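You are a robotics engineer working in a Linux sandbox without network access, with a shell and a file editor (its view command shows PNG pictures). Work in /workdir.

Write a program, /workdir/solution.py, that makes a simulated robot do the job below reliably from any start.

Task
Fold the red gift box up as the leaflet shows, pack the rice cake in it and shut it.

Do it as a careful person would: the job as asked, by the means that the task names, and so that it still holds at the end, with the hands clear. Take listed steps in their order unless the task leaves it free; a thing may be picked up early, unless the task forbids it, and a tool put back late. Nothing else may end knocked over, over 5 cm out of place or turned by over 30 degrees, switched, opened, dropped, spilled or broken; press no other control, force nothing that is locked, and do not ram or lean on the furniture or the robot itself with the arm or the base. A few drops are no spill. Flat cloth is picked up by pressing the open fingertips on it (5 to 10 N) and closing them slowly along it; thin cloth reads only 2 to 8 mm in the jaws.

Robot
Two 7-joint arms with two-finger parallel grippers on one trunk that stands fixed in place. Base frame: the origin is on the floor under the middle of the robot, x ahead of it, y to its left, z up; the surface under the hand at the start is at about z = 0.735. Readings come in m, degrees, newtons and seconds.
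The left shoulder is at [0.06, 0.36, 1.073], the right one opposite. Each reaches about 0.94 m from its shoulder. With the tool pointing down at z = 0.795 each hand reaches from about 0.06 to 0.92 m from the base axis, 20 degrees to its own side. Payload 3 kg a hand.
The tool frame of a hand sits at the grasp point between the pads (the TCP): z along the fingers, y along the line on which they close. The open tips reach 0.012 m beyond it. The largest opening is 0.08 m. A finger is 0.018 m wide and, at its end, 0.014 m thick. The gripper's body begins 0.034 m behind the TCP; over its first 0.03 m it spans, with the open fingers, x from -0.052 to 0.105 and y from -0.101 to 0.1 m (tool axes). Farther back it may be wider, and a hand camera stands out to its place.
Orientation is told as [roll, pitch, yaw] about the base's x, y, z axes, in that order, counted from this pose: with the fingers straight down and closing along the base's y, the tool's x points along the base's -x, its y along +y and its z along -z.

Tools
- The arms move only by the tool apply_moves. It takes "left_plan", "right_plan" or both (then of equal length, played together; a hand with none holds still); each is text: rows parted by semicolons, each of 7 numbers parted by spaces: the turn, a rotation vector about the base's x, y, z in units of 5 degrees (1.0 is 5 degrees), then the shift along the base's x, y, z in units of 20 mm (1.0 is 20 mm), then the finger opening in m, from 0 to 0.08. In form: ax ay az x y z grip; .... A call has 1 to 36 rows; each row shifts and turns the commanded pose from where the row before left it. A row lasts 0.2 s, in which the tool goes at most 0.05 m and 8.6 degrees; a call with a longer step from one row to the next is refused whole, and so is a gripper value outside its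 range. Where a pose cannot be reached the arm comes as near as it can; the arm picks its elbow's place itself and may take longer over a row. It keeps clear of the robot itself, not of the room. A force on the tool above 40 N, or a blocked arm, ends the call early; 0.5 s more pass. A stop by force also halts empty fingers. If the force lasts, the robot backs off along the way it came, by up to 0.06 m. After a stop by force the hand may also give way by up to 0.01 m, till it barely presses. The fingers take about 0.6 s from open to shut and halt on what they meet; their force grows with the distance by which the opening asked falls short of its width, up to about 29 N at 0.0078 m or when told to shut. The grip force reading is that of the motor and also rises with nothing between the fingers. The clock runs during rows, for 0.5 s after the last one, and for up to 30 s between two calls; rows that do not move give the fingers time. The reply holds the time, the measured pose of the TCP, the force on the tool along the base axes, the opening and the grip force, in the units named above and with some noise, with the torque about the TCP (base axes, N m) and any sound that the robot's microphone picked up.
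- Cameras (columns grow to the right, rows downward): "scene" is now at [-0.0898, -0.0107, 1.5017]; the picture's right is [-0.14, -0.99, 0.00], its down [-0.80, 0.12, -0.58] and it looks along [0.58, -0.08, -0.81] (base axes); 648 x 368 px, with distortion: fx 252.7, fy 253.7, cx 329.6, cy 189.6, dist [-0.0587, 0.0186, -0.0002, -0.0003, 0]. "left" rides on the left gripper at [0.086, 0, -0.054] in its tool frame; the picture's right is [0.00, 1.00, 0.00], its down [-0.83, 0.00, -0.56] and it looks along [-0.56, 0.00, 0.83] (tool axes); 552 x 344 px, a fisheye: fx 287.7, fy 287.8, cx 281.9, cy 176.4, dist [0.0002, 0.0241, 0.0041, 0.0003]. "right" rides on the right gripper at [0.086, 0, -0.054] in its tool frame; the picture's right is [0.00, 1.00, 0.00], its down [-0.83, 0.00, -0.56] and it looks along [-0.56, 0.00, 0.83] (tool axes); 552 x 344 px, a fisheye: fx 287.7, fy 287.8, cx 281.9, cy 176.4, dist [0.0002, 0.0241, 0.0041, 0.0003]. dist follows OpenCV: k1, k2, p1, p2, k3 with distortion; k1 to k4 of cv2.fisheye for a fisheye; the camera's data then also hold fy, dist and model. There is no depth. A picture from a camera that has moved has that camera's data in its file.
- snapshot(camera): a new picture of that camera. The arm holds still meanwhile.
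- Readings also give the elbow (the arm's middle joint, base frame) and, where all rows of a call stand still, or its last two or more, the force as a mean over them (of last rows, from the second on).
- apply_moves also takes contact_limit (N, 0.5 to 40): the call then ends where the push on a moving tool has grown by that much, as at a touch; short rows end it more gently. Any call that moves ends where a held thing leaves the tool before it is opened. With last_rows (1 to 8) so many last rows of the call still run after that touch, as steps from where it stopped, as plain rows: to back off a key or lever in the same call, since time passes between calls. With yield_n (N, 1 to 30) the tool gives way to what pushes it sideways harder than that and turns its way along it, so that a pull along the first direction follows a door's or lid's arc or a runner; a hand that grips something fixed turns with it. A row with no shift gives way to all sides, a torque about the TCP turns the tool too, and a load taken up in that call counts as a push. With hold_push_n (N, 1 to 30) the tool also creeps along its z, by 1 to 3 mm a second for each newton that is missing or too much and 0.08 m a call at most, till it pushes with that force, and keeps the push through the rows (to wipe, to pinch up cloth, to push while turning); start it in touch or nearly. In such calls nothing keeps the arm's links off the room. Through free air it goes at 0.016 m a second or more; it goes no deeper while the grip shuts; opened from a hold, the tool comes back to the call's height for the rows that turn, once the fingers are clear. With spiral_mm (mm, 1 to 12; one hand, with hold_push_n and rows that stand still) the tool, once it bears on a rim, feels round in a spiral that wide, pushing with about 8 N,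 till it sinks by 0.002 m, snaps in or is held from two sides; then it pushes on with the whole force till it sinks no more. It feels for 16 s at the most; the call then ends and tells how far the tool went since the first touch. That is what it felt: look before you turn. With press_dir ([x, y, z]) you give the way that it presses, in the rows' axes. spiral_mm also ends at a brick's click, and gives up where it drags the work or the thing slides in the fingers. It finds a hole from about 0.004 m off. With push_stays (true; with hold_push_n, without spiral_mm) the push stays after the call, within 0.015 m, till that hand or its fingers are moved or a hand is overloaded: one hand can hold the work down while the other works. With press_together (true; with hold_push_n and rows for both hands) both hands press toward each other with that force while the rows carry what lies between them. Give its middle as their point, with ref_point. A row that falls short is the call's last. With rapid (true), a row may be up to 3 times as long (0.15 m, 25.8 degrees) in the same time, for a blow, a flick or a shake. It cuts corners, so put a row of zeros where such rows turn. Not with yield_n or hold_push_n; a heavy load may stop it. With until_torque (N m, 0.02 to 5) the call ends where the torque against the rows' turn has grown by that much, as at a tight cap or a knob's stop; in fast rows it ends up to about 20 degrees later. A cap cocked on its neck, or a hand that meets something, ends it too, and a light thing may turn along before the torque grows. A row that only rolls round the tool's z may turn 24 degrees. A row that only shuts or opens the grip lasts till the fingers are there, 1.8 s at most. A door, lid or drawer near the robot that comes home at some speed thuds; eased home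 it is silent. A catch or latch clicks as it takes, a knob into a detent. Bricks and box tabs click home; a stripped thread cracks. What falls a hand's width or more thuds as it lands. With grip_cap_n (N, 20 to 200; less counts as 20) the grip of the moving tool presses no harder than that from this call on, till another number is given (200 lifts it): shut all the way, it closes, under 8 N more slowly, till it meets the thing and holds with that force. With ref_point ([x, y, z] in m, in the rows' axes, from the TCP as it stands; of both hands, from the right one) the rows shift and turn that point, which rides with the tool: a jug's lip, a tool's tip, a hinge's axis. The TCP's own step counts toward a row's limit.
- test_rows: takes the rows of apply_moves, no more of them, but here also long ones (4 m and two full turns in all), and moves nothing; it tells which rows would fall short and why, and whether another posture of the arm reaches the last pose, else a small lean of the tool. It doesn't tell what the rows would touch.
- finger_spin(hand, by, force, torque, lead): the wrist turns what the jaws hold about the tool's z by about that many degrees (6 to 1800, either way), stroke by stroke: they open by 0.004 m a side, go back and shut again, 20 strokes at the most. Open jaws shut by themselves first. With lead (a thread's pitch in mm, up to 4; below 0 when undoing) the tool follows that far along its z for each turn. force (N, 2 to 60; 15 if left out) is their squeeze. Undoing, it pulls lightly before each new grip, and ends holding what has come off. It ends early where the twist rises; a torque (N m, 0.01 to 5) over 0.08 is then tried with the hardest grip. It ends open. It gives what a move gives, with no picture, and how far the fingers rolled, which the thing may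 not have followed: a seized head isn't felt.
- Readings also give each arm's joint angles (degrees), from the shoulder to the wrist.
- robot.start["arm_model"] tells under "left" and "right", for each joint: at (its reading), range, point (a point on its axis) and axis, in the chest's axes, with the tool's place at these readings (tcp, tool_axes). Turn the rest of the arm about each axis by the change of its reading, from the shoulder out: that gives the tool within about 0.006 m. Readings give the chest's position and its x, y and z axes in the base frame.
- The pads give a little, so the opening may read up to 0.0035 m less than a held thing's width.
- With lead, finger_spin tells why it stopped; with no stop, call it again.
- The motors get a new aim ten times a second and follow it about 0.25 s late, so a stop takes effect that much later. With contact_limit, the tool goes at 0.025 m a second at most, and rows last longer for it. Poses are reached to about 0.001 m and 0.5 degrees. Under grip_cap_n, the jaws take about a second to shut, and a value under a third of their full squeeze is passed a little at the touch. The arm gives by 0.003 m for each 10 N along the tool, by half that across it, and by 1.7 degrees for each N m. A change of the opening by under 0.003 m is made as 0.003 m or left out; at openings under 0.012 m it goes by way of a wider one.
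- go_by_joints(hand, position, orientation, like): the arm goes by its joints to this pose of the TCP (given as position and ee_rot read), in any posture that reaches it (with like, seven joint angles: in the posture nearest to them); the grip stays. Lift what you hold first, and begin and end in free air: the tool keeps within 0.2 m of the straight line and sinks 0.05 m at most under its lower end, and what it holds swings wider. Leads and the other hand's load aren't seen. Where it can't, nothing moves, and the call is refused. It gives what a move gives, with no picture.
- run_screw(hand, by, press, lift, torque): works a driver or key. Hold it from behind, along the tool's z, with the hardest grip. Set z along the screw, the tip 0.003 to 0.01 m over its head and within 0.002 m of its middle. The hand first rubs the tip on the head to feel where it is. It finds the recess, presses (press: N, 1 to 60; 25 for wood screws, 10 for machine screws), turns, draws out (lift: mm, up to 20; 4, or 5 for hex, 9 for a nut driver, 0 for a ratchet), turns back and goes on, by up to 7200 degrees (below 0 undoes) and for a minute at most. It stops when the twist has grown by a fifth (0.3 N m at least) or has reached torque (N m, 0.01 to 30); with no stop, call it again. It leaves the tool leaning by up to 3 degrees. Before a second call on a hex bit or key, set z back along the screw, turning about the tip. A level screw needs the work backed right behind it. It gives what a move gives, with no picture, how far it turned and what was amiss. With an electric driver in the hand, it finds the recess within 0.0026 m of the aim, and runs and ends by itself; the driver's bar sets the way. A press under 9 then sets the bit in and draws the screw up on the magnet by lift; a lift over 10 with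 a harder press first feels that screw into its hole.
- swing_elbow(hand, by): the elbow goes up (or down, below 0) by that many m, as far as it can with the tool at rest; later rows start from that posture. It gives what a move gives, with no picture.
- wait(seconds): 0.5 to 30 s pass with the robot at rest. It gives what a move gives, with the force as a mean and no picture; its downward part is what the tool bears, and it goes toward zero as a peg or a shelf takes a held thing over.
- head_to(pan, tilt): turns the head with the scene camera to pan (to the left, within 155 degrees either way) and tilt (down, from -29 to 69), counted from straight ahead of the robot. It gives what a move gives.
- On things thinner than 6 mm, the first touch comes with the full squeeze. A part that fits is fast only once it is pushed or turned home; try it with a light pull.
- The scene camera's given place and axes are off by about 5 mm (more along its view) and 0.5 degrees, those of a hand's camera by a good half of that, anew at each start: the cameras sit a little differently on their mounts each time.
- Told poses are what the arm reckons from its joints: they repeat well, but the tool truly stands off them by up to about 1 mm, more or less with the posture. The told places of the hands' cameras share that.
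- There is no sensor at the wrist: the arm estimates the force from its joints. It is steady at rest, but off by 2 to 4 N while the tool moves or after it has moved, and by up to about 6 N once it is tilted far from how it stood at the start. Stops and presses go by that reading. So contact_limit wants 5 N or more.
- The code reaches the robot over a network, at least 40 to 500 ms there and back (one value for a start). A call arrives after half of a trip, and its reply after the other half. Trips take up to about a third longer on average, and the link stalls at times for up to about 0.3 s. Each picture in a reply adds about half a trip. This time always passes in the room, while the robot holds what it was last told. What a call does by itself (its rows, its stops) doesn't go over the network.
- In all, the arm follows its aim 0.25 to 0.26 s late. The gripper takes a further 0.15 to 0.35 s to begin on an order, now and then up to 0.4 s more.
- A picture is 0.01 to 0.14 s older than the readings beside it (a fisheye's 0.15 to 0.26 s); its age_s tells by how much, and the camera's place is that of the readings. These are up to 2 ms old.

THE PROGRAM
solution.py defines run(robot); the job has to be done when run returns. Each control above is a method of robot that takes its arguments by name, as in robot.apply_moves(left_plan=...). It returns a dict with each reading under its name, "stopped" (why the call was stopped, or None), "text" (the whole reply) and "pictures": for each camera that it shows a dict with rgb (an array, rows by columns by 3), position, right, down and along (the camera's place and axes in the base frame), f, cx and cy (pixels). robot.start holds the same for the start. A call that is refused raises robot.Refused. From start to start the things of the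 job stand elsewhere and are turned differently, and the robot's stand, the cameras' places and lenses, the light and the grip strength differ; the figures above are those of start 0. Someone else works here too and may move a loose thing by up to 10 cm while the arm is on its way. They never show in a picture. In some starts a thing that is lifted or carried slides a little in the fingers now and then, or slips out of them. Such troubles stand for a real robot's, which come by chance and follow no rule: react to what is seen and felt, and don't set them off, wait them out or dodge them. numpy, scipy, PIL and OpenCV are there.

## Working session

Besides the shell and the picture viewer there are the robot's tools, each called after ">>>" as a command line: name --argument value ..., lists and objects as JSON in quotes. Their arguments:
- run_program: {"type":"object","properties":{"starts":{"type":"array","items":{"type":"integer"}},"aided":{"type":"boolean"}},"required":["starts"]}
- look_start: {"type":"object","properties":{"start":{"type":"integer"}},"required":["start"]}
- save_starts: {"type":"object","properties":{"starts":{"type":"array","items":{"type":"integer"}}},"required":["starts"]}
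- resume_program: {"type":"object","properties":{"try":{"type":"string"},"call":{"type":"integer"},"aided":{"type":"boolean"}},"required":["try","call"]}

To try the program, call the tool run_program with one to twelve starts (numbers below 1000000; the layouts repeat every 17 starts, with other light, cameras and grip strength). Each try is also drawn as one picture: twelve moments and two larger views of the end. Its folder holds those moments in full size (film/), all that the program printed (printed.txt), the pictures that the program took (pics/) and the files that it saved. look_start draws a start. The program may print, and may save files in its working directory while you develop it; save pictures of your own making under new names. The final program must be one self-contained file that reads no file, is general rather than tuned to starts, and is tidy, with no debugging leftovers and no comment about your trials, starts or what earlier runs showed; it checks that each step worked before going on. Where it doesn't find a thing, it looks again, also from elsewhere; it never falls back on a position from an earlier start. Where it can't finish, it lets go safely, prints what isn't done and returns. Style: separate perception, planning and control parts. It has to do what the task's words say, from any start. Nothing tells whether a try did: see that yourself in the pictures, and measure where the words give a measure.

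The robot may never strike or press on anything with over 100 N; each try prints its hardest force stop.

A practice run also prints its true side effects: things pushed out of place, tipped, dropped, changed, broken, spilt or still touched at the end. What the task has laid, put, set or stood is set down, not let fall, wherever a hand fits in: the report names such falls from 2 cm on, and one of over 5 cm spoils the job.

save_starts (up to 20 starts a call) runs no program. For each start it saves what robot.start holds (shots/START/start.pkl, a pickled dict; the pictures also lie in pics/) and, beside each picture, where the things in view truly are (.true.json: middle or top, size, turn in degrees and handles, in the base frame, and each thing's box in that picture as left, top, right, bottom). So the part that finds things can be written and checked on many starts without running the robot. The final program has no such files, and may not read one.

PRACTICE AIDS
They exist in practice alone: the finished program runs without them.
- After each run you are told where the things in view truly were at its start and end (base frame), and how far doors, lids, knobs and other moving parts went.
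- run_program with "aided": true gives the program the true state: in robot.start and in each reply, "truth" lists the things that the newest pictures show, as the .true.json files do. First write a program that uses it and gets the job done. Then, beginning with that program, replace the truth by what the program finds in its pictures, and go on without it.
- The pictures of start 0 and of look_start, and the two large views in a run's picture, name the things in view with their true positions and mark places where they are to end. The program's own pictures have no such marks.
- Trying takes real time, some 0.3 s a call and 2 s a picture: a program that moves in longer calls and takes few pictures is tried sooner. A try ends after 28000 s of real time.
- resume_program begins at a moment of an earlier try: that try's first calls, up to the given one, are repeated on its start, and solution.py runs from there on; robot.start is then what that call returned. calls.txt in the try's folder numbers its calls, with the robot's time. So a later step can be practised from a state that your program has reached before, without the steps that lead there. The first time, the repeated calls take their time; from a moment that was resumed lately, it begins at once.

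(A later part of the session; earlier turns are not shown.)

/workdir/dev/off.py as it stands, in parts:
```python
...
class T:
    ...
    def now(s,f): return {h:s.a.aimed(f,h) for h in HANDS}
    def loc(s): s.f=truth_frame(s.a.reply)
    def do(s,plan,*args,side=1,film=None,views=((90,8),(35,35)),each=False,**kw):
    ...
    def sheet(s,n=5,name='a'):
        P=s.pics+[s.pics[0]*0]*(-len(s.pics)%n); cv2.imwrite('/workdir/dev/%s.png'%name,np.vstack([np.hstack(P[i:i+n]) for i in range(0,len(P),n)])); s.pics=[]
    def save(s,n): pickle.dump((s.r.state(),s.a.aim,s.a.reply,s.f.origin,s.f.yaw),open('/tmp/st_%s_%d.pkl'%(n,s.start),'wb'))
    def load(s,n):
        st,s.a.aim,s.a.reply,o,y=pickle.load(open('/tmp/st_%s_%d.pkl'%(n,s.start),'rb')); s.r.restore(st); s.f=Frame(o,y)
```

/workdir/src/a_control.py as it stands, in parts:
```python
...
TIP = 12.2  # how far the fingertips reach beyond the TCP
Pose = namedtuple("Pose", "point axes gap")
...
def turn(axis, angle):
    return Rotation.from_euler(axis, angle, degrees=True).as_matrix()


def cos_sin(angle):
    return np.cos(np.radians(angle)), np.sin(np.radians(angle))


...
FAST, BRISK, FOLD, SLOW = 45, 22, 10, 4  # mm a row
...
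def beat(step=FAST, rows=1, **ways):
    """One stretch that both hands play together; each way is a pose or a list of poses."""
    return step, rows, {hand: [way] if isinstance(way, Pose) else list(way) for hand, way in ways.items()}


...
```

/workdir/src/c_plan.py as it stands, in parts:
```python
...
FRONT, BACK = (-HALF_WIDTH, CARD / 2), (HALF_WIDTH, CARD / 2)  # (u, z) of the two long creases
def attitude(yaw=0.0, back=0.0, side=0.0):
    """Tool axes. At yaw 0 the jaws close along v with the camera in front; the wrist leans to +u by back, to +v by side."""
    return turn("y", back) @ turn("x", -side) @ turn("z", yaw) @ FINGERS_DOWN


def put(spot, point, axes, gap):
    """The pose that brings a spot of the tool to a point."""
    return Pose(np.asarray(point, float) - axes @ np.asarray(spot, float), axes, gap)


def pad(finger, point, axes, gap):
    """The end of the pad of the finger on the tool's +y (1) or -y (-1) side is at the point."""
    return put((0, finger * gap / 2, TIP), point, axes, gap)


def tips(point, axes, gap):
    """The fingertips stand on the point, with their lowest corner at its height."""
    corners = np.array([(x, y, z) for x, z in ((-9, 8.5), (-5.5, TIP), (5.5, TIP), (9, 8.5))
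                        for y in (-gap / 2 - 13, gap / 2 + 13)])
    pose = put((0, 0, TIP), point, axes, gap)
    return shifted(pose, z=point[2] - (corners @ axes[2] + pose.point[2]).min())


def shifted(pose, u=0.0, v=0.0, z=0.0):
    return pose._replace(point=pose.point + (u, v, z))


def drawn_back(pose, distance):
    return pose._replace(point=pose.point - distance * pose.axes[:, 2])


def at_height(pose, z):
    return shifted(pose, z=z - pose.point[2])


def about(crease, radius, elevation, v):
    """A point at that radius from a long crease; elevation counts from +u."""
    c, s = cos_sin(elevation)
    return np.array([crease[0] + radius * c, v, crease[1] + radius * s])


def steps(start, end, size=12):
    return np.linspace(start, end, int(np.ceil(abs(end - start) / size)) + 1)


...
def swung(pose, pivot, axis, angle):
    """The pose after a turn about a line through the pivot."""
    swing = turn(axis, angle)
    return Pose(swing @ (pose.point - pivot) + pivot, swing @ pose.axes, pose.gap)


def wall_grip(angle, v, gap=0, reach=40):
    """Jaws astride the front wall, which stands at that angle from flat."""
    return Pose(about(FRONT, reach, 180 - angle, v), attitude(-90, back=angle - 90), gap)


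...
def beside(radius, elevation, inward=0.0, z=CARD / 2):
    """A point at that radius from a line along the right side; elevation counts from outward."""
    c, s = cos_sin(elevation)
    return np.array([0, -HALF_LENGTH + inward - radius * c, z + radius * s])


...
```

```bash
cd /workdir && cat > dev/p1.py <<'EOF'
def let_go_front(now):
    L=now['left']._replace(gap=30)
    return [beat(left=L), beat(left=[drawn_back(L,50), tips((-20,230,170),attitude(-45),40)])]
def take_front(now, angle, to, v):
    grip = wall_grip(to, v, 40, reach=34)
    over = shifted(grip,u=-34*(cos_sin(angle)[0]-cos_sin(to)[0]))
    return [beat(left=[at_height(now["left"], 130), drawn_back(over, 90)]), beat(BRISK, left=over), beat(left=over._replace(gap=0))]
def raise_side2(now, pivot, tilt):
    def scoop(point):
        return pad(-1, point, attitude(side=-27), 44)
    tipped = swung(now["left"], np.array([0, pivot, 0]), "x", -tilt)
    arc = [scoop(beside(np.interp(a, (20, 90), (112, 100)), a)) for a in steps(16, 104)]
    return [beat(right=[at_height(now["right"], 100), scoop((0, -240, 70))]), beat(BRISK, left=tipped, right=scoop((0, -238, 12))),
            beat(FOLD, right=scoop((0, -217, 14))), beat(FOLD, left=now["left"], right=arc[0]), beat(BRISK, right=arc), beat(),
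            beat(BRISK, right=arc[::-1][:5] + [scoop(beside(135, 45))])]
def lid_grip(wall, gap):
    return Pose(about(BACK, 129, wall, 80), attitude(90, back=90 - wall, side=50), gap)
def take_lid(now, wall):
    g=lid_grip(wall,50)
    return [beat(left=[at_height(now['left'],190),drawn_back(g,70)]),beat(BRISK,left=g),beat(left=g._replace(gap=0)),
            beat(FOLD,left=[lid_grip(a,0) for a in steps(wall,92)])]
ROLL=np.array([-20,0,0])
def flap_pusher(point, side=-15):
    return put((0, 26 + 13, TIP), point+ROLL, attitude(side=side), 52)
def over_arc(): return [flap_pusher(beside(np.interp(a, (90, 180), (44, 52)), a, 3.4, 62)) for a in steps(100, 180, 20)]
def tip_flap():
    rise = [flap_pusher(beside(104, a)) for a in steps(30, 88)]
    return [beat(right=[shifted(rise[0], v=-25, z=70), shifted(rise[0], v=-15)]), beat(BRISK, right=rise), beat(FOLD, right=over_arc())]
def corner(u,v,z,yaw=45,lean=20,gap=80):
    return pad(-1,(u,v,z),turn('z',yaw)@attitude(side=lean),gap)
def lock_corner():
    back=[flap_pusher(beside(60,a,3.4,62)) for a in (160,130,100)]
    return [beat(),beat(BRISK,right=back+[flap_pusher(beside(104,65)),flap_pusher(beside(104,50))]),
      beat(right=[corner(-32,-165,95)]),beat(BRISK,right=[corner(-32,-125,95),corner(-32,-120,72)]),
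      beat(FOLD,right=[corner(0,-116,72),corner(0,-82,68)]),
      beat(FOLD,right=[corner(-4,-82,65,lean=0,gap=80)]),
      beat(right=[corner(-20,-82,65,yaw=0,lean=0,gap=26)])]
def jaws(inward, z, side, gap):
    return put((0, 0, TIP), beside(0, 0, inward, z)+ROLL, attitude(side=side), gap)
def wipe():
    return [beat(FOLD,right=jaws(17,64,0,52),rows=2),beat(FOLD, right=[jaws(17, 38, -10, 52), jaws(14, 22, 0, 52)]), beat(FOLD, right=jaws(3.4, 21, 0, 24), rows=3),
            beat(right=jaws(3.4, 21, 0, 8.5)), beat(3, right=jaws(3.4, 13, 0, 8.5)), beat(), beat(right=jaws(3.4, 17, 0, 8.5))]
EOF
cat > dev/o1.py <<'EOF'
exec(open('/workdir/dev/off.py').read())
exec(open('/workdir/dev/p1.py').read())
t=T(int(sys.argv[1]))
V=((0,25),(-90,12))
t.load('sides')
t.do(let_go_front,side=-1); t.loc(); t.do(take_lid,60,side=-1); t.loc(); t.save('lid')
t.do(tip_flap,side=-1,film=1,views=V)
t.do(lock_corner,side=-1,each=True,film=1,views=V)
t.do(wipe,side=-1,each=True)
t.sheet(4)
EOF
time python3 dev/o1.py 1
```

```text
let_go_front t=87 d[-0. -1.] y-0.1 t0 | F=61 B=60 lfe=69 lbe=61 lo=43 rfe=67 rbe=59 ro=42 | !q4r=1 F/Rtip+=32 F/Rtip-=32
take_lid t=94 d[-11.   0.] y0.0 t1 | F=61 B=81 Lid=10 lfe=67 lbe=70 lo=33 rfe=67 rbe=70 ro=33 | Lid/Rtip+=31 Lid/Rtip-=30 Rtip+/rw=6 Rtip-/rw=6 lbe/lo=2 rbe/ro=2
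tip_flap t=99 d[-0. -1.] y0.7 t0 | F=60 B=82 Lid=9 lfe=90 lbe=90 lo=90 lt=82 li=13 rfe=67 rbe=73 ro=34 | Lid/Rtip+=30 Lid/Rtip-=30 Lshank-/li=9 Ltip-/li=4 Rtip+/rw=3 Rtip-/rw=2 lbe/lo=3 lfe/lo=1 rbe/ro=3
lock_corner.0 t=100 d[-0. -1.] y0.7 t0 | F=60 B=83 Lid=9 lfe=89 lbe=89 lo=90 lt=82 li=12 rfe=67 rbe=73 ro=34 | Lid/Rtip+=29 Lid/Rtip-=30 Ltip-/li=3 Rtip+/rw=3 Rtip-/rw=2 lbe/lo=1 lfe/lo=1 rbe/ro=2
lock_corner.1 t=102 d[ 0. -1.] y0.5 t1 | F=60 B=83 Lid=8 lfe=70 lbe=70 lo=28 lt=30 rfe=67 rbe=74 ro=35 | Lid/Rtip+=29 Lid/Rtip-=30 Ltip+/li=0 Ltip-/li=3 Rtip+/rw=3 Rtip-/rw=2 lbe/lo=2 lfe/lo=1 rbe/ro=1
lock_corner.2 t=104 d[ 0. -1.] y0.4 t1 | F=61 B=82 Lid=9 lfe=69 lbe=74 lo=36 lt=41 rfe=67 rbe=74 ro=37 | Lid/Rtip+=30 Lid/Rtip-=30 Ltip+/li=0 Ltip-/li=0 Rtip+/rw=3 Rtip-/rw=2 lbe/lo=3 rbe/ro=1
lock_corner.3 t=106 d[ 0. -1.] y0.4 t1 | F=61 B=82 Lid=9 lfe=72 lbe=83 lo=61 lt=58 li=6 rfe=67 rbe=74 ro=37 | Lid/Rtip+=30 Lid/Rtip-=30 Ltip+/li=3 Rtip+/rw=3 Rtip-/rw=2 lbe/lo=2 lfe/lo=0 rbe/ro=1
lock_corner.4 t=108 d[ 7. -1.] y-0.6 t0 | F=80 B=86 Lid=6 lfe=90 lbe=90 lo=90 lt=64 li=7 rfe=68 rbe=76 ro=30 | F/Ltip-=4 Lbody/li=2 Lid/Rtip+=31 Lid/Rtip-=30 Ltip+/li=4 Rtip+/rw=5 Rtip-/rw=7 lbe/lo=2 lfe/lo=1 rbe/ro=4 rfe/ro=1
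lock_corner.5 t=109 d[ 6. -1.] y-0.3 t0 | F=67 B=86 Lid=5 lfe=89 lbe=89 lo=90 lt=70 li=8 rfe=68 rbe=77 ro=33 | F/Ltip-=3 Lbody/lw=1 Lid/Rtip+=29 Lid/Rtip-=29 Ltip+/li=5 Rtip+/rw=5 Rtip-/rw=7 lbe/lo=1 lfe/lo=1 rbe/ro=3
lock_corner.6 t=111 d[ 5. -0.] y-0.2 t0 | F=64 B=86 Lid=5 lfe=76 lbe=85 lo=64 lt=91 li=13 rfe=68 rbe=78 ro=34 | Lid/Rtip+=29 Lid/Rtip-=29 Ltip+/li=7 Ltip-/li=5 Rtip+/rw=6 Rtip-/rw=6 lbe/lo=1 lfe/lo=1 rbe/ro=2
wipe.0 t=113 d[ 5. -0.] y-0.2 t0 | F=63 B=86 Lid=5 lfe=71 lbe=81 lo=44 lt=92 li=12 rfe=67 rbe=78 ro=35 | Lid/Rtip+=29 Lid/Rtip-=27 Ltip+/li=3 Rtip+/rw=4 Rtip-/rw=4 lbe/lo=1 rbe/ro=1
wipe.1 t=114 d[ 5. -1.] y-0.2 t0 | F=64 B=86 Lid=6 lfe=66 lbe=79 lo=36 lt=105 li=13 rfe=67 rbe=79 ro=35 | Lid/Rtip+=30 Lid/Rtip-=29 Ltip+/li=40 Rtip+/rw=4 Rtip-/rw=5 lbe/li=1 lbe/lo=1 lfe/li=38 rbe/ro=1 TROUBLE stopped in row 3: force on the tool passed its limit (left hand)
wipe.2 t=115 d[ 5. -1.] y-0.2 t0 | F=62 B=86 Lid=6 lfe=75 lbe=81 lo=44 lt=104 li=12 rfe=67 rbe=79 ro=36 | Lid/Rtip+=30 Lid/Rtip-=29 Ltip+/li=40 Rtip+/rw=4 Rtip-/rw=5 lbe/li=9 lbe/lo=2 lfe/li=24 rbe/ro=2 TROUBLE stopped in row 2: force on the tool passed its limit (left hand)
wipe.3 t=116 d[ 5. -1.] y-0.2 t0 | F=63 B=86 Lid=6 lfe=71 lbe=79 lo=37 lt=105 li=13 rfe=67 rbe=79 ro=36 | Lid/Rtip+=30 Lid/Rtip-=30 Ltip+/li=40 Ltip-/li=30 Rtip+/rw=4 Rtip-/rw=4 lbe/li=24 lbe/lo=3 lfe/li=19 rbe/ro=3 TROUBLE stopped in row 1: force on the tool passed its limit (left hand)
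wipe.4 t=117 d[ 5. -1.] y-0.2 t0 | F=63 B=86 Lid=6 lfe=71 lbe=79 lo=36 lt=105 li=14 rfe=67 rbe=79 ro=37 | Lid/Rtip+=29 Lid/Rtip-=27 Ltip+/li=39 Ltip-/li=8 Rtip+/rw=4 Rtip-/rw=4 lbe/li=5 lbe/lo=1 lfe/li=36 rbe/ro=2 TROUBLE stopped in row 4: force on the tool passed its limit (left hand)
wipe.5 t=118 d[ 5. -1.] y-0.2 t0 | F=63 B=86 Lid=6 lfe=71 lbe=79 lo=35 lt=105 li=14 rfe=67 rbe=79 ro=37 | Lid/Rtip+=29 Lid/Rtip-=27 Ltip+/li=8 Ltip-/li=6 Rtip+/rw=4 Rtip-/rw=4 lbe/lo=1 lfe/li=2 rbe/ro=1
wipe.6 t=119 d[ 5. -1.] y-0.2 t0 | F=64 B=86 Lid=6 lfe=70 lbe=79 lo=35 lt=104 li=15 rfe=67 rbe=79 ro=37 | Lid/Rtip+=30 Lid/Rtip-=27 Ltip+/li=38 Ltip-/li=5 Rtip+/rw=4 Rtip-/rw=4 lbe/li=3 lbe/lo=1 lfe/li=38 rbe/ro=1 TROUBLE stopped in row 1: force on the tool passed its limit (left hand)
real	0m6.162s
user	0m6.004s
sys	0m0.139s
```

View /workdir/dev/a.png

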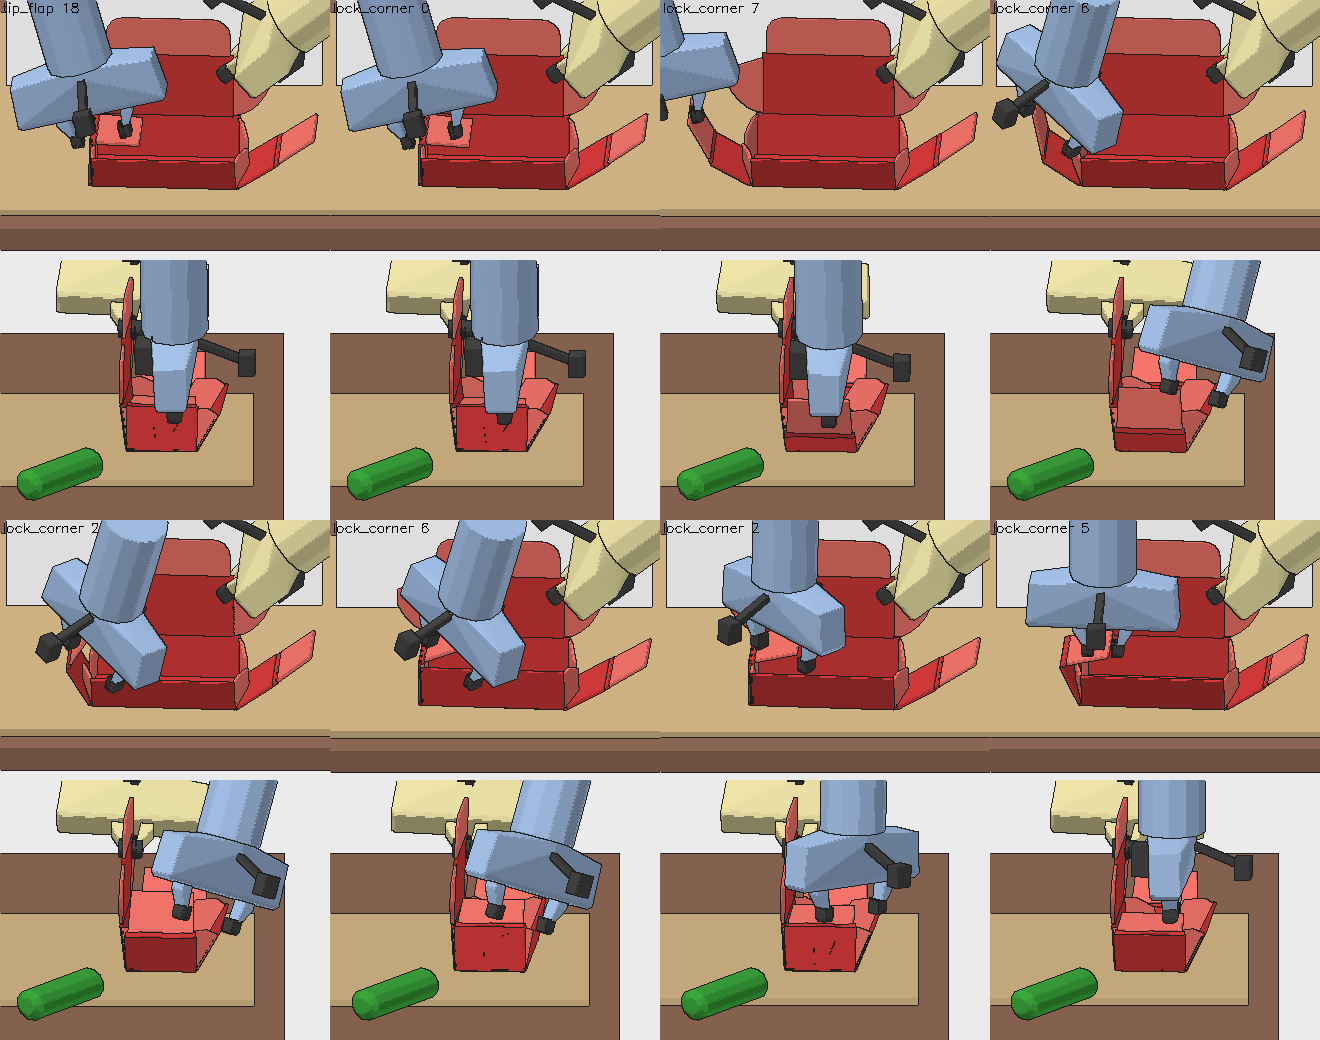

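```bash
cd /workdir; ls; wc -l src/* dev/*.py
```

```text
dev
pics
runs
shots
solution.py
src
start0
  146 src/a_control.py
  179 src/c_plan.py
    8 dev/build.py
   18 dev/e10.py
   31 dev/e11.py
   23 dev/e12.py
   22 dev/e13.py
   14 dev/e14.py
   11 dev/e15.py
   12 dev/e2.py
   22 dev/e3.py
   15 dev/e4.py
   21 dev/e5.py
    7 dev/e6.py
   31 dev/e7.py
   29 dev/e8.py
   23 dev/e9.py
   26 dev/k1.py
   38 dev/kin.py
   90 dev/lib.py
  229 dev/model.py
   14 dev/mont.py
   10 dev/o1.py
    8 dev/o2.py
   40 dev/off.py
   42 dev/p1.py
    7 dev/r1.py
   19 dev/r2.py
   19 dev/r3.py
   55 dev/real.py
   30 dev/rect.py
   38 dev/s1.py
   18 dev/t1.py
   17 dev/t2.py
   19 dev/t3.py
 1331 total
```

```bash
cd /workdir; cat src/a_control.py src/c_plan.py
```

```text
"""Fold the gift box as its leaflet shows, pack the rice cake and shut the lid.

Lengths are in mm and angles in degrees unless they go to the robot. Work is planned in the box
frame: origin on the board under the middle of the box floor, u toward the lid, v to the left, z up.
"""
from collections import namedtuple

import cv2
import numpy as np
from scipy import ndimage, optimize
from scipy.spatial.transform import Rotation

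HANDS = ("left", "right")
FINGERS_DOWN = np.diag([-1.0, 1.0, -1.0])
TIP = 12.2  # how far the fingertips reach beyond the TCP

Pose = namedtuple("Pose", "point axes gap")


class Trouble(Exception):
    """A step did not go as planned."""


def turn(axis, angle):
    return Rotation.from_euler(axis, angle, degrees=True).as_matrix()


def cos_sin(angle):
    return np.cos(np.radians(angle)), np.sin(np.radians(angle))


def angle_between(axes, other):
    return np.degrees(np.arccos(np.clip((np.trace(axes @ other.T) - 1) / 2, -1, 1)))


class Frame:
    """A level frame on the board. Mirrored, it swaps left and right, hands included."""

    def __init__(self, origin, yaw, side=1):
        self.origin, self.yaw, self.side = np.array(origin, float), yaw, side
        self.flip = np.diag([1.0, side, 1.0])
        self.axes = turn("z", yaw) @ self.flip

    def mirrored(self, side=-1):
        return Frame(self.origin, self.yaw, self.side * side)

    def moved(self, u=0.0, v=0.0, z=0.0, yaw=0.0):
        return Frame(self.to_base((u, v, z)), self.yaw + self.side * yaw, self.side)

    def to_base(self, points):
        return np.asarray(points, float) @ self.axes.T + self.origin

    def from_base(self, points):
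        return (np.asarray(points, float) - self.origin) @ self.axes

    def hand(self, name):
        return name if self.side > 0 else HANDS[name == "left"]

    def pose_to_base(self, pose):
        return Pose(self.to_base(pose.point), self.axes @ pose.axes @ self.flip, pose.gap)

    def pose_from_base(self, pose):
        return Pose(self.from_base(pose.point), self.axes.T @ pose.axes @ self.flip, pose.gap)


# ---------------------------------------------------------------------------------------------
# Control
# ---------------------------------------------------------------------------------------------

FAST, BRISK, FOLD, SLOW = 45, 22, 10, 4  # mm a row
ROW_TURN, CALL_ROWS = 8.3, 36


def beat(step=FAST, rows=1, **ways):
    """One stretch that both hands play together; each way is a pose or a list of poses."""
    return step, rows, {hand: [way] if isinstance(way, Pose) else list(way) for hand, way in ways.items()}


def blend(start, end, share):
    swing = Rotation.from_matrix(end.axes @ start.axes.T).as_rotvec()
    return Pose(start.point + share * (end.point - start.point),
                Rotation.from_rotvec(share * swing).as_matrix() @ start.axes, end.gap)


def rows_along(way, step):
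    """How many rows it takes to reach each pose of a way from its first."""
    legs = [max(np.linalg.norm(b.point - a.point) / step, angle_between(a.axes, b.axes) / ROW_TURN, 1e-6)
            for a, b in zip(way, way[1:])]
    return np.concatenate([[0], np.cumsum(legs)])


def sample(way, marks, count):
    poses = []
    for mark in np.linspace(0, marks[-1], count + 1)[1:]:
        leg = min(np.searchsorted(marks, mark - 1e-9), len(way) - 1)
        poses.append(blend(way[leg - 1], way[leg], (mark - marks[leg - 1]) / (marks[leg] - marks[leg - 1])))
    return poses


def row_text(start, end):
    swing = Rotation.from_matrix(end.axes @ start.axes.T).as_rotvec(degrees=True)
    numbers = [*swing / 5, *(end.point - start.point) / 20, end.gap / 1000]
    return " ".join(f"{number:.5f}" for number in numbers)


class Arms:
    """Plays planned beats on the robot and keeps track of where both hands were sent."""

    def __init__(self, robot):
        self.robot, self.reply = robot, robot.start
        self.aim = {hand: self.measured(hand) for hand in HANDS}

    def measured(self, hand):
        axes = Rotation.from_euler("xyz", self.reply[hand + "_ee_rot"], degrees=True).as_matrix() @ FINGERS_DOWN
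        gap = float(np.clip(self.reply[hand + "_finger_gap"] * 1000, 0, 80))
        return Pose(np.array(self.reply[hand + "_position"]) * 1000, axes, gap)

    def aimed(self, frame, hand):
        return frame.pose_from_base(self.aim[frame.hand(hand)])

    def felt(self, frame, hand):
        return frame.pose_from_base(self.measured(frame.hand(hand)))

    def tracks(self, frame, beats):
        """The pose of each hand after every row, beginning with the present one."""
        tracks = {hand: [self.aim[hand]] for hand in HANDS}
        for step, least, ways in beats:
            ways = {frame.hand(hand): [tracks[frame.hand(hand)][-1]] + [frame.pose_to_base(pose) for pose in way]
                    for hand, way in ways.items()}
            marks = {hand: rows_along(way, step) for hand, way in ways.items()}
            count = max([least] + [int(np.ceil(mark[-1] - 0.01)) for mark in marks.values()])
            for hand, track in tracks.items():
                track += sample(ways[hand], marks[hand], count) if hand in ways else [track[-1]] * count
        return tracks

    def play(self, frame, beats, **options):
        tracks = self.tracks(frame, beats)
        for first in range(0, len(tracks["left"]) - 1, CALL_ROWS):
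            parts = {hand: track[first:first + CALL_ROWS + 1] for hand, track in tracks.items()}
            moving = [hand for hand, part in parts.items() if part[-1] is not part[0]] or HANDS
            plans = {hand + "_plan": ";".join(map(row_text, parts[hand], parts[hand][1:])) for hand in moving}
            self.reply = self.robot.apply_moves(**plans, **options)
            self.aim = {hand: part[-1] for hand, part in parts.items()}
            if self.reply["stopped"] or "out of reach" in self.reply["text"]:
                self.aim = {hand: self.measured(hand)._replace(gap=self.aim[hand].gap) for hand in HANDS}
                raise Trouble(self.reply["stopped"] or "a hand fell short")


# ---------------------------------------------------------------------------------------------
# Planning
# ---------------------------------------------------------------------------------------------

CARD = 2.8
HALF_WIDTH, HALF_LENGTH, WALL = 46.5, 98.3, 59.0
FRONT, BACK = (-HALF_WIDTH, CARD / 2), (HALF_WIDTH, CARD / 2)  # (u, z) of the two long creases


def attitude(yaw=0.0, back=0.0, side=0.0):
    """Tool axes. At yaw 0 the jaws close along v with the camera in front; the wrist leans to +u by back, to +v by side."""
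    return turn("y", back) @ turn("x", -side) @ turn("z", yaw) @ FINGERS_DOWN


def put(spot, point, axes, gap):
    """The pose that brings a spot of the tool to a point."""
    return Pose(np.asarray(point, float) - axes @ np.asarray(spot, float), axes, gap)


def pad(finger, point, axes, gap):
    """The end of the pad of the finger on the tool's +y (1) or -y (-1) side is at the point."""
    return put((0, finger * gap / 2, TIP), point, axes, gap)


def tips(point, axes, gap):
    """The fingertips stand on the point, with their lowest corner at its height."""
    corners = np.array([(x, y, z) for x, z in ((-9, 8.5), (-5.5, TIP), (5.5, TIP), (9, 8.5))
                        for y in (-gap / 2 - 13, gap / 2 + 13)])
    pose = put((0, 0, TIP), point, axes, gap)
    return shifted(pose, z=point[2] - (corners @ axes[2] + pose.point[2]).min())


def shifted(pose, u=0.0, v=0.0, z=0.0):
    return pose._replace(point=pose.point + (u, v, z))


def drawn_back(pose, distance):
    return pose._replace(point=pose.point - distance * pose.axes[:, 2])


def at_height(pose, z):
    return shifted(pose, z=z - pose.point[2])


def about(crease, radius, elevation, v):
    """A point at that radius from a long crease; elevation counts from +u."""
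    c, s = cos_sin(elevation)
    return np.array([crease[0] + radius * c, v, crease[1] + radius * s])


def steps(start, end, size=12):
    return np.linspace(start, end, int(np.ceil(abs(end - start) / size)) + 1)


def slide_forward(distance):
    """Both hands push the far edges of the lid wings."""
    def pushers(u, z):
        return dict(left=tips((u, 110, z), attitude(-90, back=-12), 4), right=tips((u, -110, z), attitude(90, back=-12), 4))
    touch = 197
    return [beat(**pushers(touch + 6, 60)), beat(BRISK, **pushers(touch + 6, 8)), beat(SLOW, **pushers(touch + 6, -0.6)),
            beat(7, **pushers(touch - distance, -0.6)), beat(BRISK, **pushers(touch - distance + 4, 20))]


def swung(pose, pivot, axis, angle):
    """The pose after a turn about a line through the pivot."""
    swing = turn(axis, angle)
    return Pose(swing @ (pose.point - pivot) + pivot, swing @ pose.axes, pose.gap)


def wall_grip(angle, v, gap=0, reach=40):
    """Jaws astride the front wall, which stands at that angle from flat."""
    return Pose(about(FRONT, reach, 180 - angle, v), attitude(-90, back=angle - 90), gap)


def front_scoop(u, z, back=-26):
    return pad(-1, (u, 18, z), attitude(-90, back=back), 24)


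def floor_holder(u, z):
    return tips((u, -95, z), attitude(back=30), 76)


def scoop_arc(crease, radius, end):
    start = [front_scoop(-104, -3), front_scoop(-100, 0, -28), front_scoop(-97, 5, -32)]
    return start, [front_scoop(*about(crease, radius, 180 - a, 0)[::2], back=-32) for a in steps(600 / radius, end)]


def ease_back_crease(now):
    """With the back wall held down, lifting the front edge off the board's step leaves the lid standing clear of the board."""
    start, arc = scoop_arc(BACK, 142, 52)
    down = [shifted(pose, u=-3) for pose in arc[::-1]] + [front_scoop(-110, -3)]
    return [beat(left=at_height(now["left"], 70), right=[at_height(now["right"], 60), tips((120, -130, 50), attitude(45, back=15), 76)]),
            beat(left=front_scoop(-112, 40), right=floor_holder(70, 30)),
            beat(BRISK, left=front_scoop(-112, 6), right=floor_holder(70, 6)),
            beat(SLOW, left=front_scoop(-112, -3), right=floor_holder(70, -2)),
            beat(SLOW, left=start), beat(BRISK, left=arc), beat(BRISK, left=down),
            beat(BRISK, right=[floor_holder(70, 22), floor_holder(12, 22), floor_holder(12, 6)]), beat(SLOW, right=floor_holder(12, -4.5))]


def fold_front_wall():
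    start, arc = scoop_arc(FRONT, 50, 132)
    return [beat(SLOW, left=start), beat(FOLD, left=arc), beat(rows=2),
            beat(BRISK, left=arc[::-1][:7] + [front_scoop(-90, 66, -32)])]


def fold_back_wall():
    def holder(z):
        return tips((-4, 166, z), attitude(-90, side=24), 46)

    def pusher(radius, elevation):
        return put((9, 0, TIP), about(BACK, radius, elevation, 20), attitude(back=18), 76)
    arc = [pusher(196, 9)] + [pusher(182, a) for a in steps(20, 140)]
    return [beat(left=[shifted(holder(90), u=-60, v=-30), holder(40)]), beat(BRISK, left=holder(6)), beat(SLOW, left=holder(-2)),
            beat(right=[floor_holder(12, 30), shifted(pusher(208, 22), u=-90, v=-60, z=40), shifted(pusher(208, 22), z=25)]),
            beat(BRISK, right=pusher(208, 9)),
            beat(FOLD, right=arc[:2]), beat(30, right=arc[2:]), beat(rows=2),
            beat(right=arc[::-1][:6] + [pusher(228, 72)])]


def take_front_wall(now, angle, v):
    grip = wall_grip(angle, v, 30, reach=32)
    return [beat(left=[at_height(now["left"], 100), drawn_back(grip, 70)], right=tips((60, -220, 200), attitude(), 76)),
            beat(BRISK, left=grip), beat(left=grip._replace(gap=0))]


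def ear_point(end, wall, fold, along, up):
    """A point of the right ear of the front (-1) or back (1) wall: along from its hinge, up from the wall's foot."""
    (cw, sw), (cf, sf) = cos_sin(wall), cos_sin(fold)
    return np.array([end * (HALF_WIDTH + up * cw - along * sf * sw), -95 - along * cf, CARD / 2 + up * sw + along * sf * cw])


def fold_ear(end, wall, slant):
    """The pad of the outer finger meets the ear's free edge aslant and sweeps it round."""
    def pusher(fold, along):
        return pad(-1, ear_point(end, wall, fold, along, np.interp(fold, (0, 90), (32, 24))) - (0, 0, 9), attitude(end * slant), 40)
    c, s = cos_sin(slant)
    start = shifted(pusher(0, 40), u=end * 12 * s, v=-12 * c)
    arc = [pusher(fold, np.interp(fold, (20, 70), (40, 30))) for fold in steps(0, 120, 15)]
    return [beat(right=at_height(start, 95)), beat(BRISK, right=start), beat(FOLD, right=arc), beat(),
            beat(BRISK, right=arc[::-1][:5] + [shifted(arc[3], u=end * 4, v=-4)]), beat(right=at_height(arc[3], 95))]


def carry(now, u, v, yaw):
    return [beat(BRISK, left=shifted(swung(now["left"], np.zeros(3), "z", yaw), u, v))]


def beside(radius, elevation, inward=0.0, z=CARD / 2):
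    """A point at that radius from a line along the right side; elevation counts from outward."""
    c, s = cos_sin(elevation)
    return np.array([0, -HALF_LENGTH + inward - radius * c, z + radius * s])


def raise_side(now):
    """The left hand tips the box, so that the right one gets a pad under the side flap and folds it up."""
    def scoop(point):
        return pad(-1, point, attitude(side=-27), 44)
    tipped = swung(now["left"], np.array([0, 224, 0]), "x", -4)
    arc = [scoop(beside(np.interp(a, (20, 90), (112, 100)), a)) for a in steps(16, 104)]
    return [beat(right=[at_height(now["right"], 100), scoop((0, -240, 70))]), beat(BRISK, left=tipped, right=scoop((0, -238, 12))),
            beat(FOLD, right=scoop((0, -217, 14))), beat(FOLD, left=now["left"], right=arc[0]), beat(BRISK, right=arc), beat(),
            beat(BRISK, right=arc[::-1][:5] + [scoop(beside(135, 45))])]


def roll_side(now, wall):
    """The back of the inner finger rolls the flap over the ears; then the jaws press the double wall shut."""
    def pusher(point, side):
        return put((0, 26 + 13, TIP), point, attitude(side=side), 52)

    def jaws(inward, z, side, gap):
        return put((0, 0, TIP), beside(0, 0, inward, z), attitude(side=side), gap)
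    upright = swung(now["left"], about(FRONT, 0, 0, 0), "y", 87 - wall)
    rise = [pusher(beside(104, a), -15) for a in steps(38, 88)]
    over = [pusher(beside(np.interp(a, (90, 180), (44, 52)), a, 3.4, 62), -15) for a in steps(100, 180, 20)]
    return [beat(right=[shifted(rise[0], v=-25, z=50), shifted(rise[0], v=-15)]), beat(BRISK, right=rise),
            beat(left=upright), beat(FOLD, right=over),
            beat(FOLD, right=[jaws(17, 38, -10, 52), jaws(14, 22, 0, 52)]), beat(FOLD, right=jaws(3.4, 21, 0, 24), rows=3),
            beat(right=jaws(3.4, 21, 0, 8.5)), beat(3, right=jaws(3.4, 13, 0, 8.5)), beat(), beat(right=jaws(3.4, 22, 0, 8.5))]
```

```bash
cd /workdir; cat dev/p1.py dev/o1.py dev/off.py
```

```text
def let_go_front(now):
    L=now['left']._replace(gap=30)
    return [beat(left=L), beat(left=[drawn_back(L,50), tips((-20,230,170),attitude(-45),40)])]
def take_front(now, angle, to, v):
    grip = wall_grip(to, v, 40, reach=34)
    over = shifted(grip,u=-34*(cos_sin(angle)[0]-cos_sin(to)[0]))
    return [beat(left=[at_height(now["left"], 130), drawn_back(over, 90)]), beat(BRISK, left=over), beat(left=over._replace(gap=0))]
def raise_side2(now, pivot, tilt):
    def scoop(point):
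        return pad(-1, point, attitude(side=-27), 44)
    tipped = swung(now["left"], np.array([0, pivot, 0]), "x", -tilt)
    arc = [scoop(beside(np.interp(a, (20, 90), (112, 100)), a)) for a in steps(16, 104)]
    return [beat(right=[at_height(now["right"], 100), scoop((0, -240, 70))]), beat(BRISK, left=tipped, right=scoop((0, -238, 12))),
            beat(FOLD, right=scoop((0, -217, 14))), beat(FOLD, left=now["left"], right=arc[0]), beat(BRISK, right=arc), beat(),
            beat(BRISK, right=arc[::-1][:5] + [scoop(beside(135, 45))])]
def lid_grip(wall, gap):
    return Pose(about(BACK, 129, wall, 80), attitude(90, back=90 - wall, side=50), gap)
def take_lid(now, wall):
    g=lid_grip(wall,50)
    return [beat(left=[at_height(now['left'],190),drawn_back(g,70)]),beat(BRISK,left=g),beat(left=g._replace(gap=0)),
            beat(FOLD,left=[lid_grip(a,0) for a in steps(wall,92)])]
ROLL=np.array([-20,0,0])
def flap_pusher(point, side=-15):
    return put((0, 26 + 13, TIP), point+ROLL, attitude(side=side), 52)
def over_arc(): return [flap_pusher(beside(np.interp(a, (90, 180), (44, 52)), a, 3.4, 62)) for a in steps(100, 180, 20)]
def tip_flap():
    rise = [flap_pusher(beside(104, a)) for a in steps(30, 88)]
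    return [beat(right=[shifted(rise[0], v=-25, z=70), shifted(rise[0], v=-15)]), beat(BRISK, right=rise), beat(FOLD, right=over_arc())]
def corner(u,v,z,yaw=45,lean=20,gap=80):
    return pad(-1,(u,v,z),turn('z',yaw)@attitude(side=lean),gap)
def lock_corner():
    back=[flap_pusher(beside(60,a,3.4,62)) for a in (160,130,100)]
    return [beat(),beat(BRISK,right=back+[flap_pusher(beside(104,65)),flap_pusher(beside(104,50))]),
      beat(right=[corner(-32,-165,95)]),beat(BRISK,right=[corner(-32,-125,95),corner(-32,-120,72)]),
      beat(FOLD,right=[corner(0,-116,72),corner(0,-82,68)]),
      beat(FOLD,right=[corner(-4,-82,65,lean=0,gap=80)]),
      beat(right=[corner(-20,-82,65,yaw=0,lean=0,gap=26)])]
def jaws(inward, z, side, gap):
    return put((0, 0, TIP), beside(0, 0, inward, z)+ROLL, attitude(side=side), gap)
def wipe():
    return [beat(FOLD,right=jaws(17,64,0,52),rows=2),beat(FOLD, right=[jaws(17, 38, -10, 52), jaws(14, 22, 0, 52)]), beat(FOLD, right=jaws(3.4, 21, 0, 24), rows=3),
            beat(right=jaws(3.4, 21, 0, 8.5)), beat(3, right=jaws(3.4, 13, 0, 8.5)), beat(), beat(right=jaws(3.4, 17, 0, 8.5))]
exec(open('/workdir/dev/off.py').read())
exec(open('/workdir/dev/p1.py').read())
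t=T(int(sys.argv[1]))
V=((0,25),(-90,12))
t.load('sides')
t.do(let_go_front,side=-1); t.loc(); t.do(take_lid,60,side=-1); t.loc(); t.save('lid')
t.do(tip_flap,side=-1,film=1,views=V)
t.do(lock_corner,side=-1,each=True,film=1,views=V)
t.do(wipe,side=-1,each=True)
t.sheet(4)
import sys,time,pickle,os; sys.path.insert(0,'/workdir/dev')
from model import Model,LONG
import numpy as np
np.set_printoptions(precision=0,suppress=True,linewidth=200)
for f in sorted(os.listdir('/workdir/src')):
    if f.endswith('.py'): exec(compile(open('/workdir/src/'+f).read(),f,'exec'))
SH={'red gift box '+v:k for k,v in LONG.items()}
def truth_frame(reply):
    b=[t for t in reply['truth'] if t['name']=='red gift box'][0]
    return Frame((b['centre'][0]*1000,b['centre'][1]*1000,744),b['yaw']+90)
def angles(reply): return {SH[t['name']]:t['now'] for t in reply['truth'] if t['name'] in SH}
class T:
    def __init__(s,start,verbose=True,**kw):
        s.r=Model(start,**kw); s.a=Arms(s.r); s.f0=s.f=truth_frame(s.a.reply); s.pics=[]; s.verbose=verbose; s.start=start; s.flags={}
        am=s.r.apply_moves
        def w(**k):
            r=am(**k)
            for k,v in s.r.log.items(): s.acc[k]=(min if k[0]=='!' and 'reach' not in k else max)(s.acc.get(k,v),v)
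            return r
        s.r.apply_moves=w; s.acc={}
    def now(s,f): return {h:s.a.aimed(f,h) for h in HANDS}
    def loc(s): s.f=truth_frame(s.a.reply)
    def do(s,plan,*args,side=1,film=None,views=((90,8),(35,35)),each=False,**kw):
        f=s.f.mirrored(side); beats=plan(s.now(f),*args) if 'now' in plan.__code__.co_varnames[:1] else plan(*args)
        for i,bs in enumerate([[b] for b in beats] if each else [beats]):
            s.acc={}; s.r.film=bool(film); s.r.frames=[]; err=''
            try: s.a.play(f,bs,**kw)
            except Trouble as e: err=' TROUBLE '+str(e)
            g=truth_frame(s.a.reply); A=angles(s.a.reply)
            s.flags[plan.__name__+str(side)]=' '.join('%s=%.0f'%kv for kv in sorted(s.acc.items()) if kv[0][0]=='!')+err
            if s.verbose: print('%s%s t=%.0f d%s y%.1f t%d | %s | %s%s'%(plan.__name__,'.%d'%i if each else '',s.a.reply['time_s'],s.f.from_base(g.origin)[:2],g.yaw-s.f.yaw,s.a.reply['truth'][0]['tilt'],' '.join('%s=%.0f'%kv for kv in A.items() if abs(kv[1])>2.5),' '.join('%s=%.0f'%kv for kv in sorted(s.acc.items()) if kv[1]>0.3 or kv[0][0]=='!'),err))
            if film:
                F=s.r.frames
                for k in (np.linspace(0,len(F)-1,film+1)[1:] if isinstance(film,int) else [min(k,len(F)-1) for k in film]):
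                    im=np.vstack([s.r.view(F[int(k)],*v,W=330,H=260,scale=750) for v in views]); cv2.putText(im,'%s %d'%(plan.__name__[:12],k),(2,12),0,0.45,(0,0,0)); s.pics.append(im)
    def sheet(s,n=5,name='a'):
        P=s.pics+[s.pics[0]*0]*(-len(s.pics)%n); cv2.imwrite('/workdir/dev/%s.png'%name,np.vstack([np.hstack(P[i:i+n]) for i in range(0,len(P),n)])); s.pics=[]
    def save(s,n): pickle.dump((s.r.state(),s.a.aim,s.a.reply,s.f.origin,s.f.yaw),open('/tmp/st_%s_%d.pkl'%(n,s.start),'wb'))
    def load(s,n):
        st,s.a.aim,s.a.reply,o,y=pickle.load(open('/tmp/st_%s_%d.pkl'%(n,s.start),'rb')); s.r.restore(st); s.f=Frame(o,y)
```

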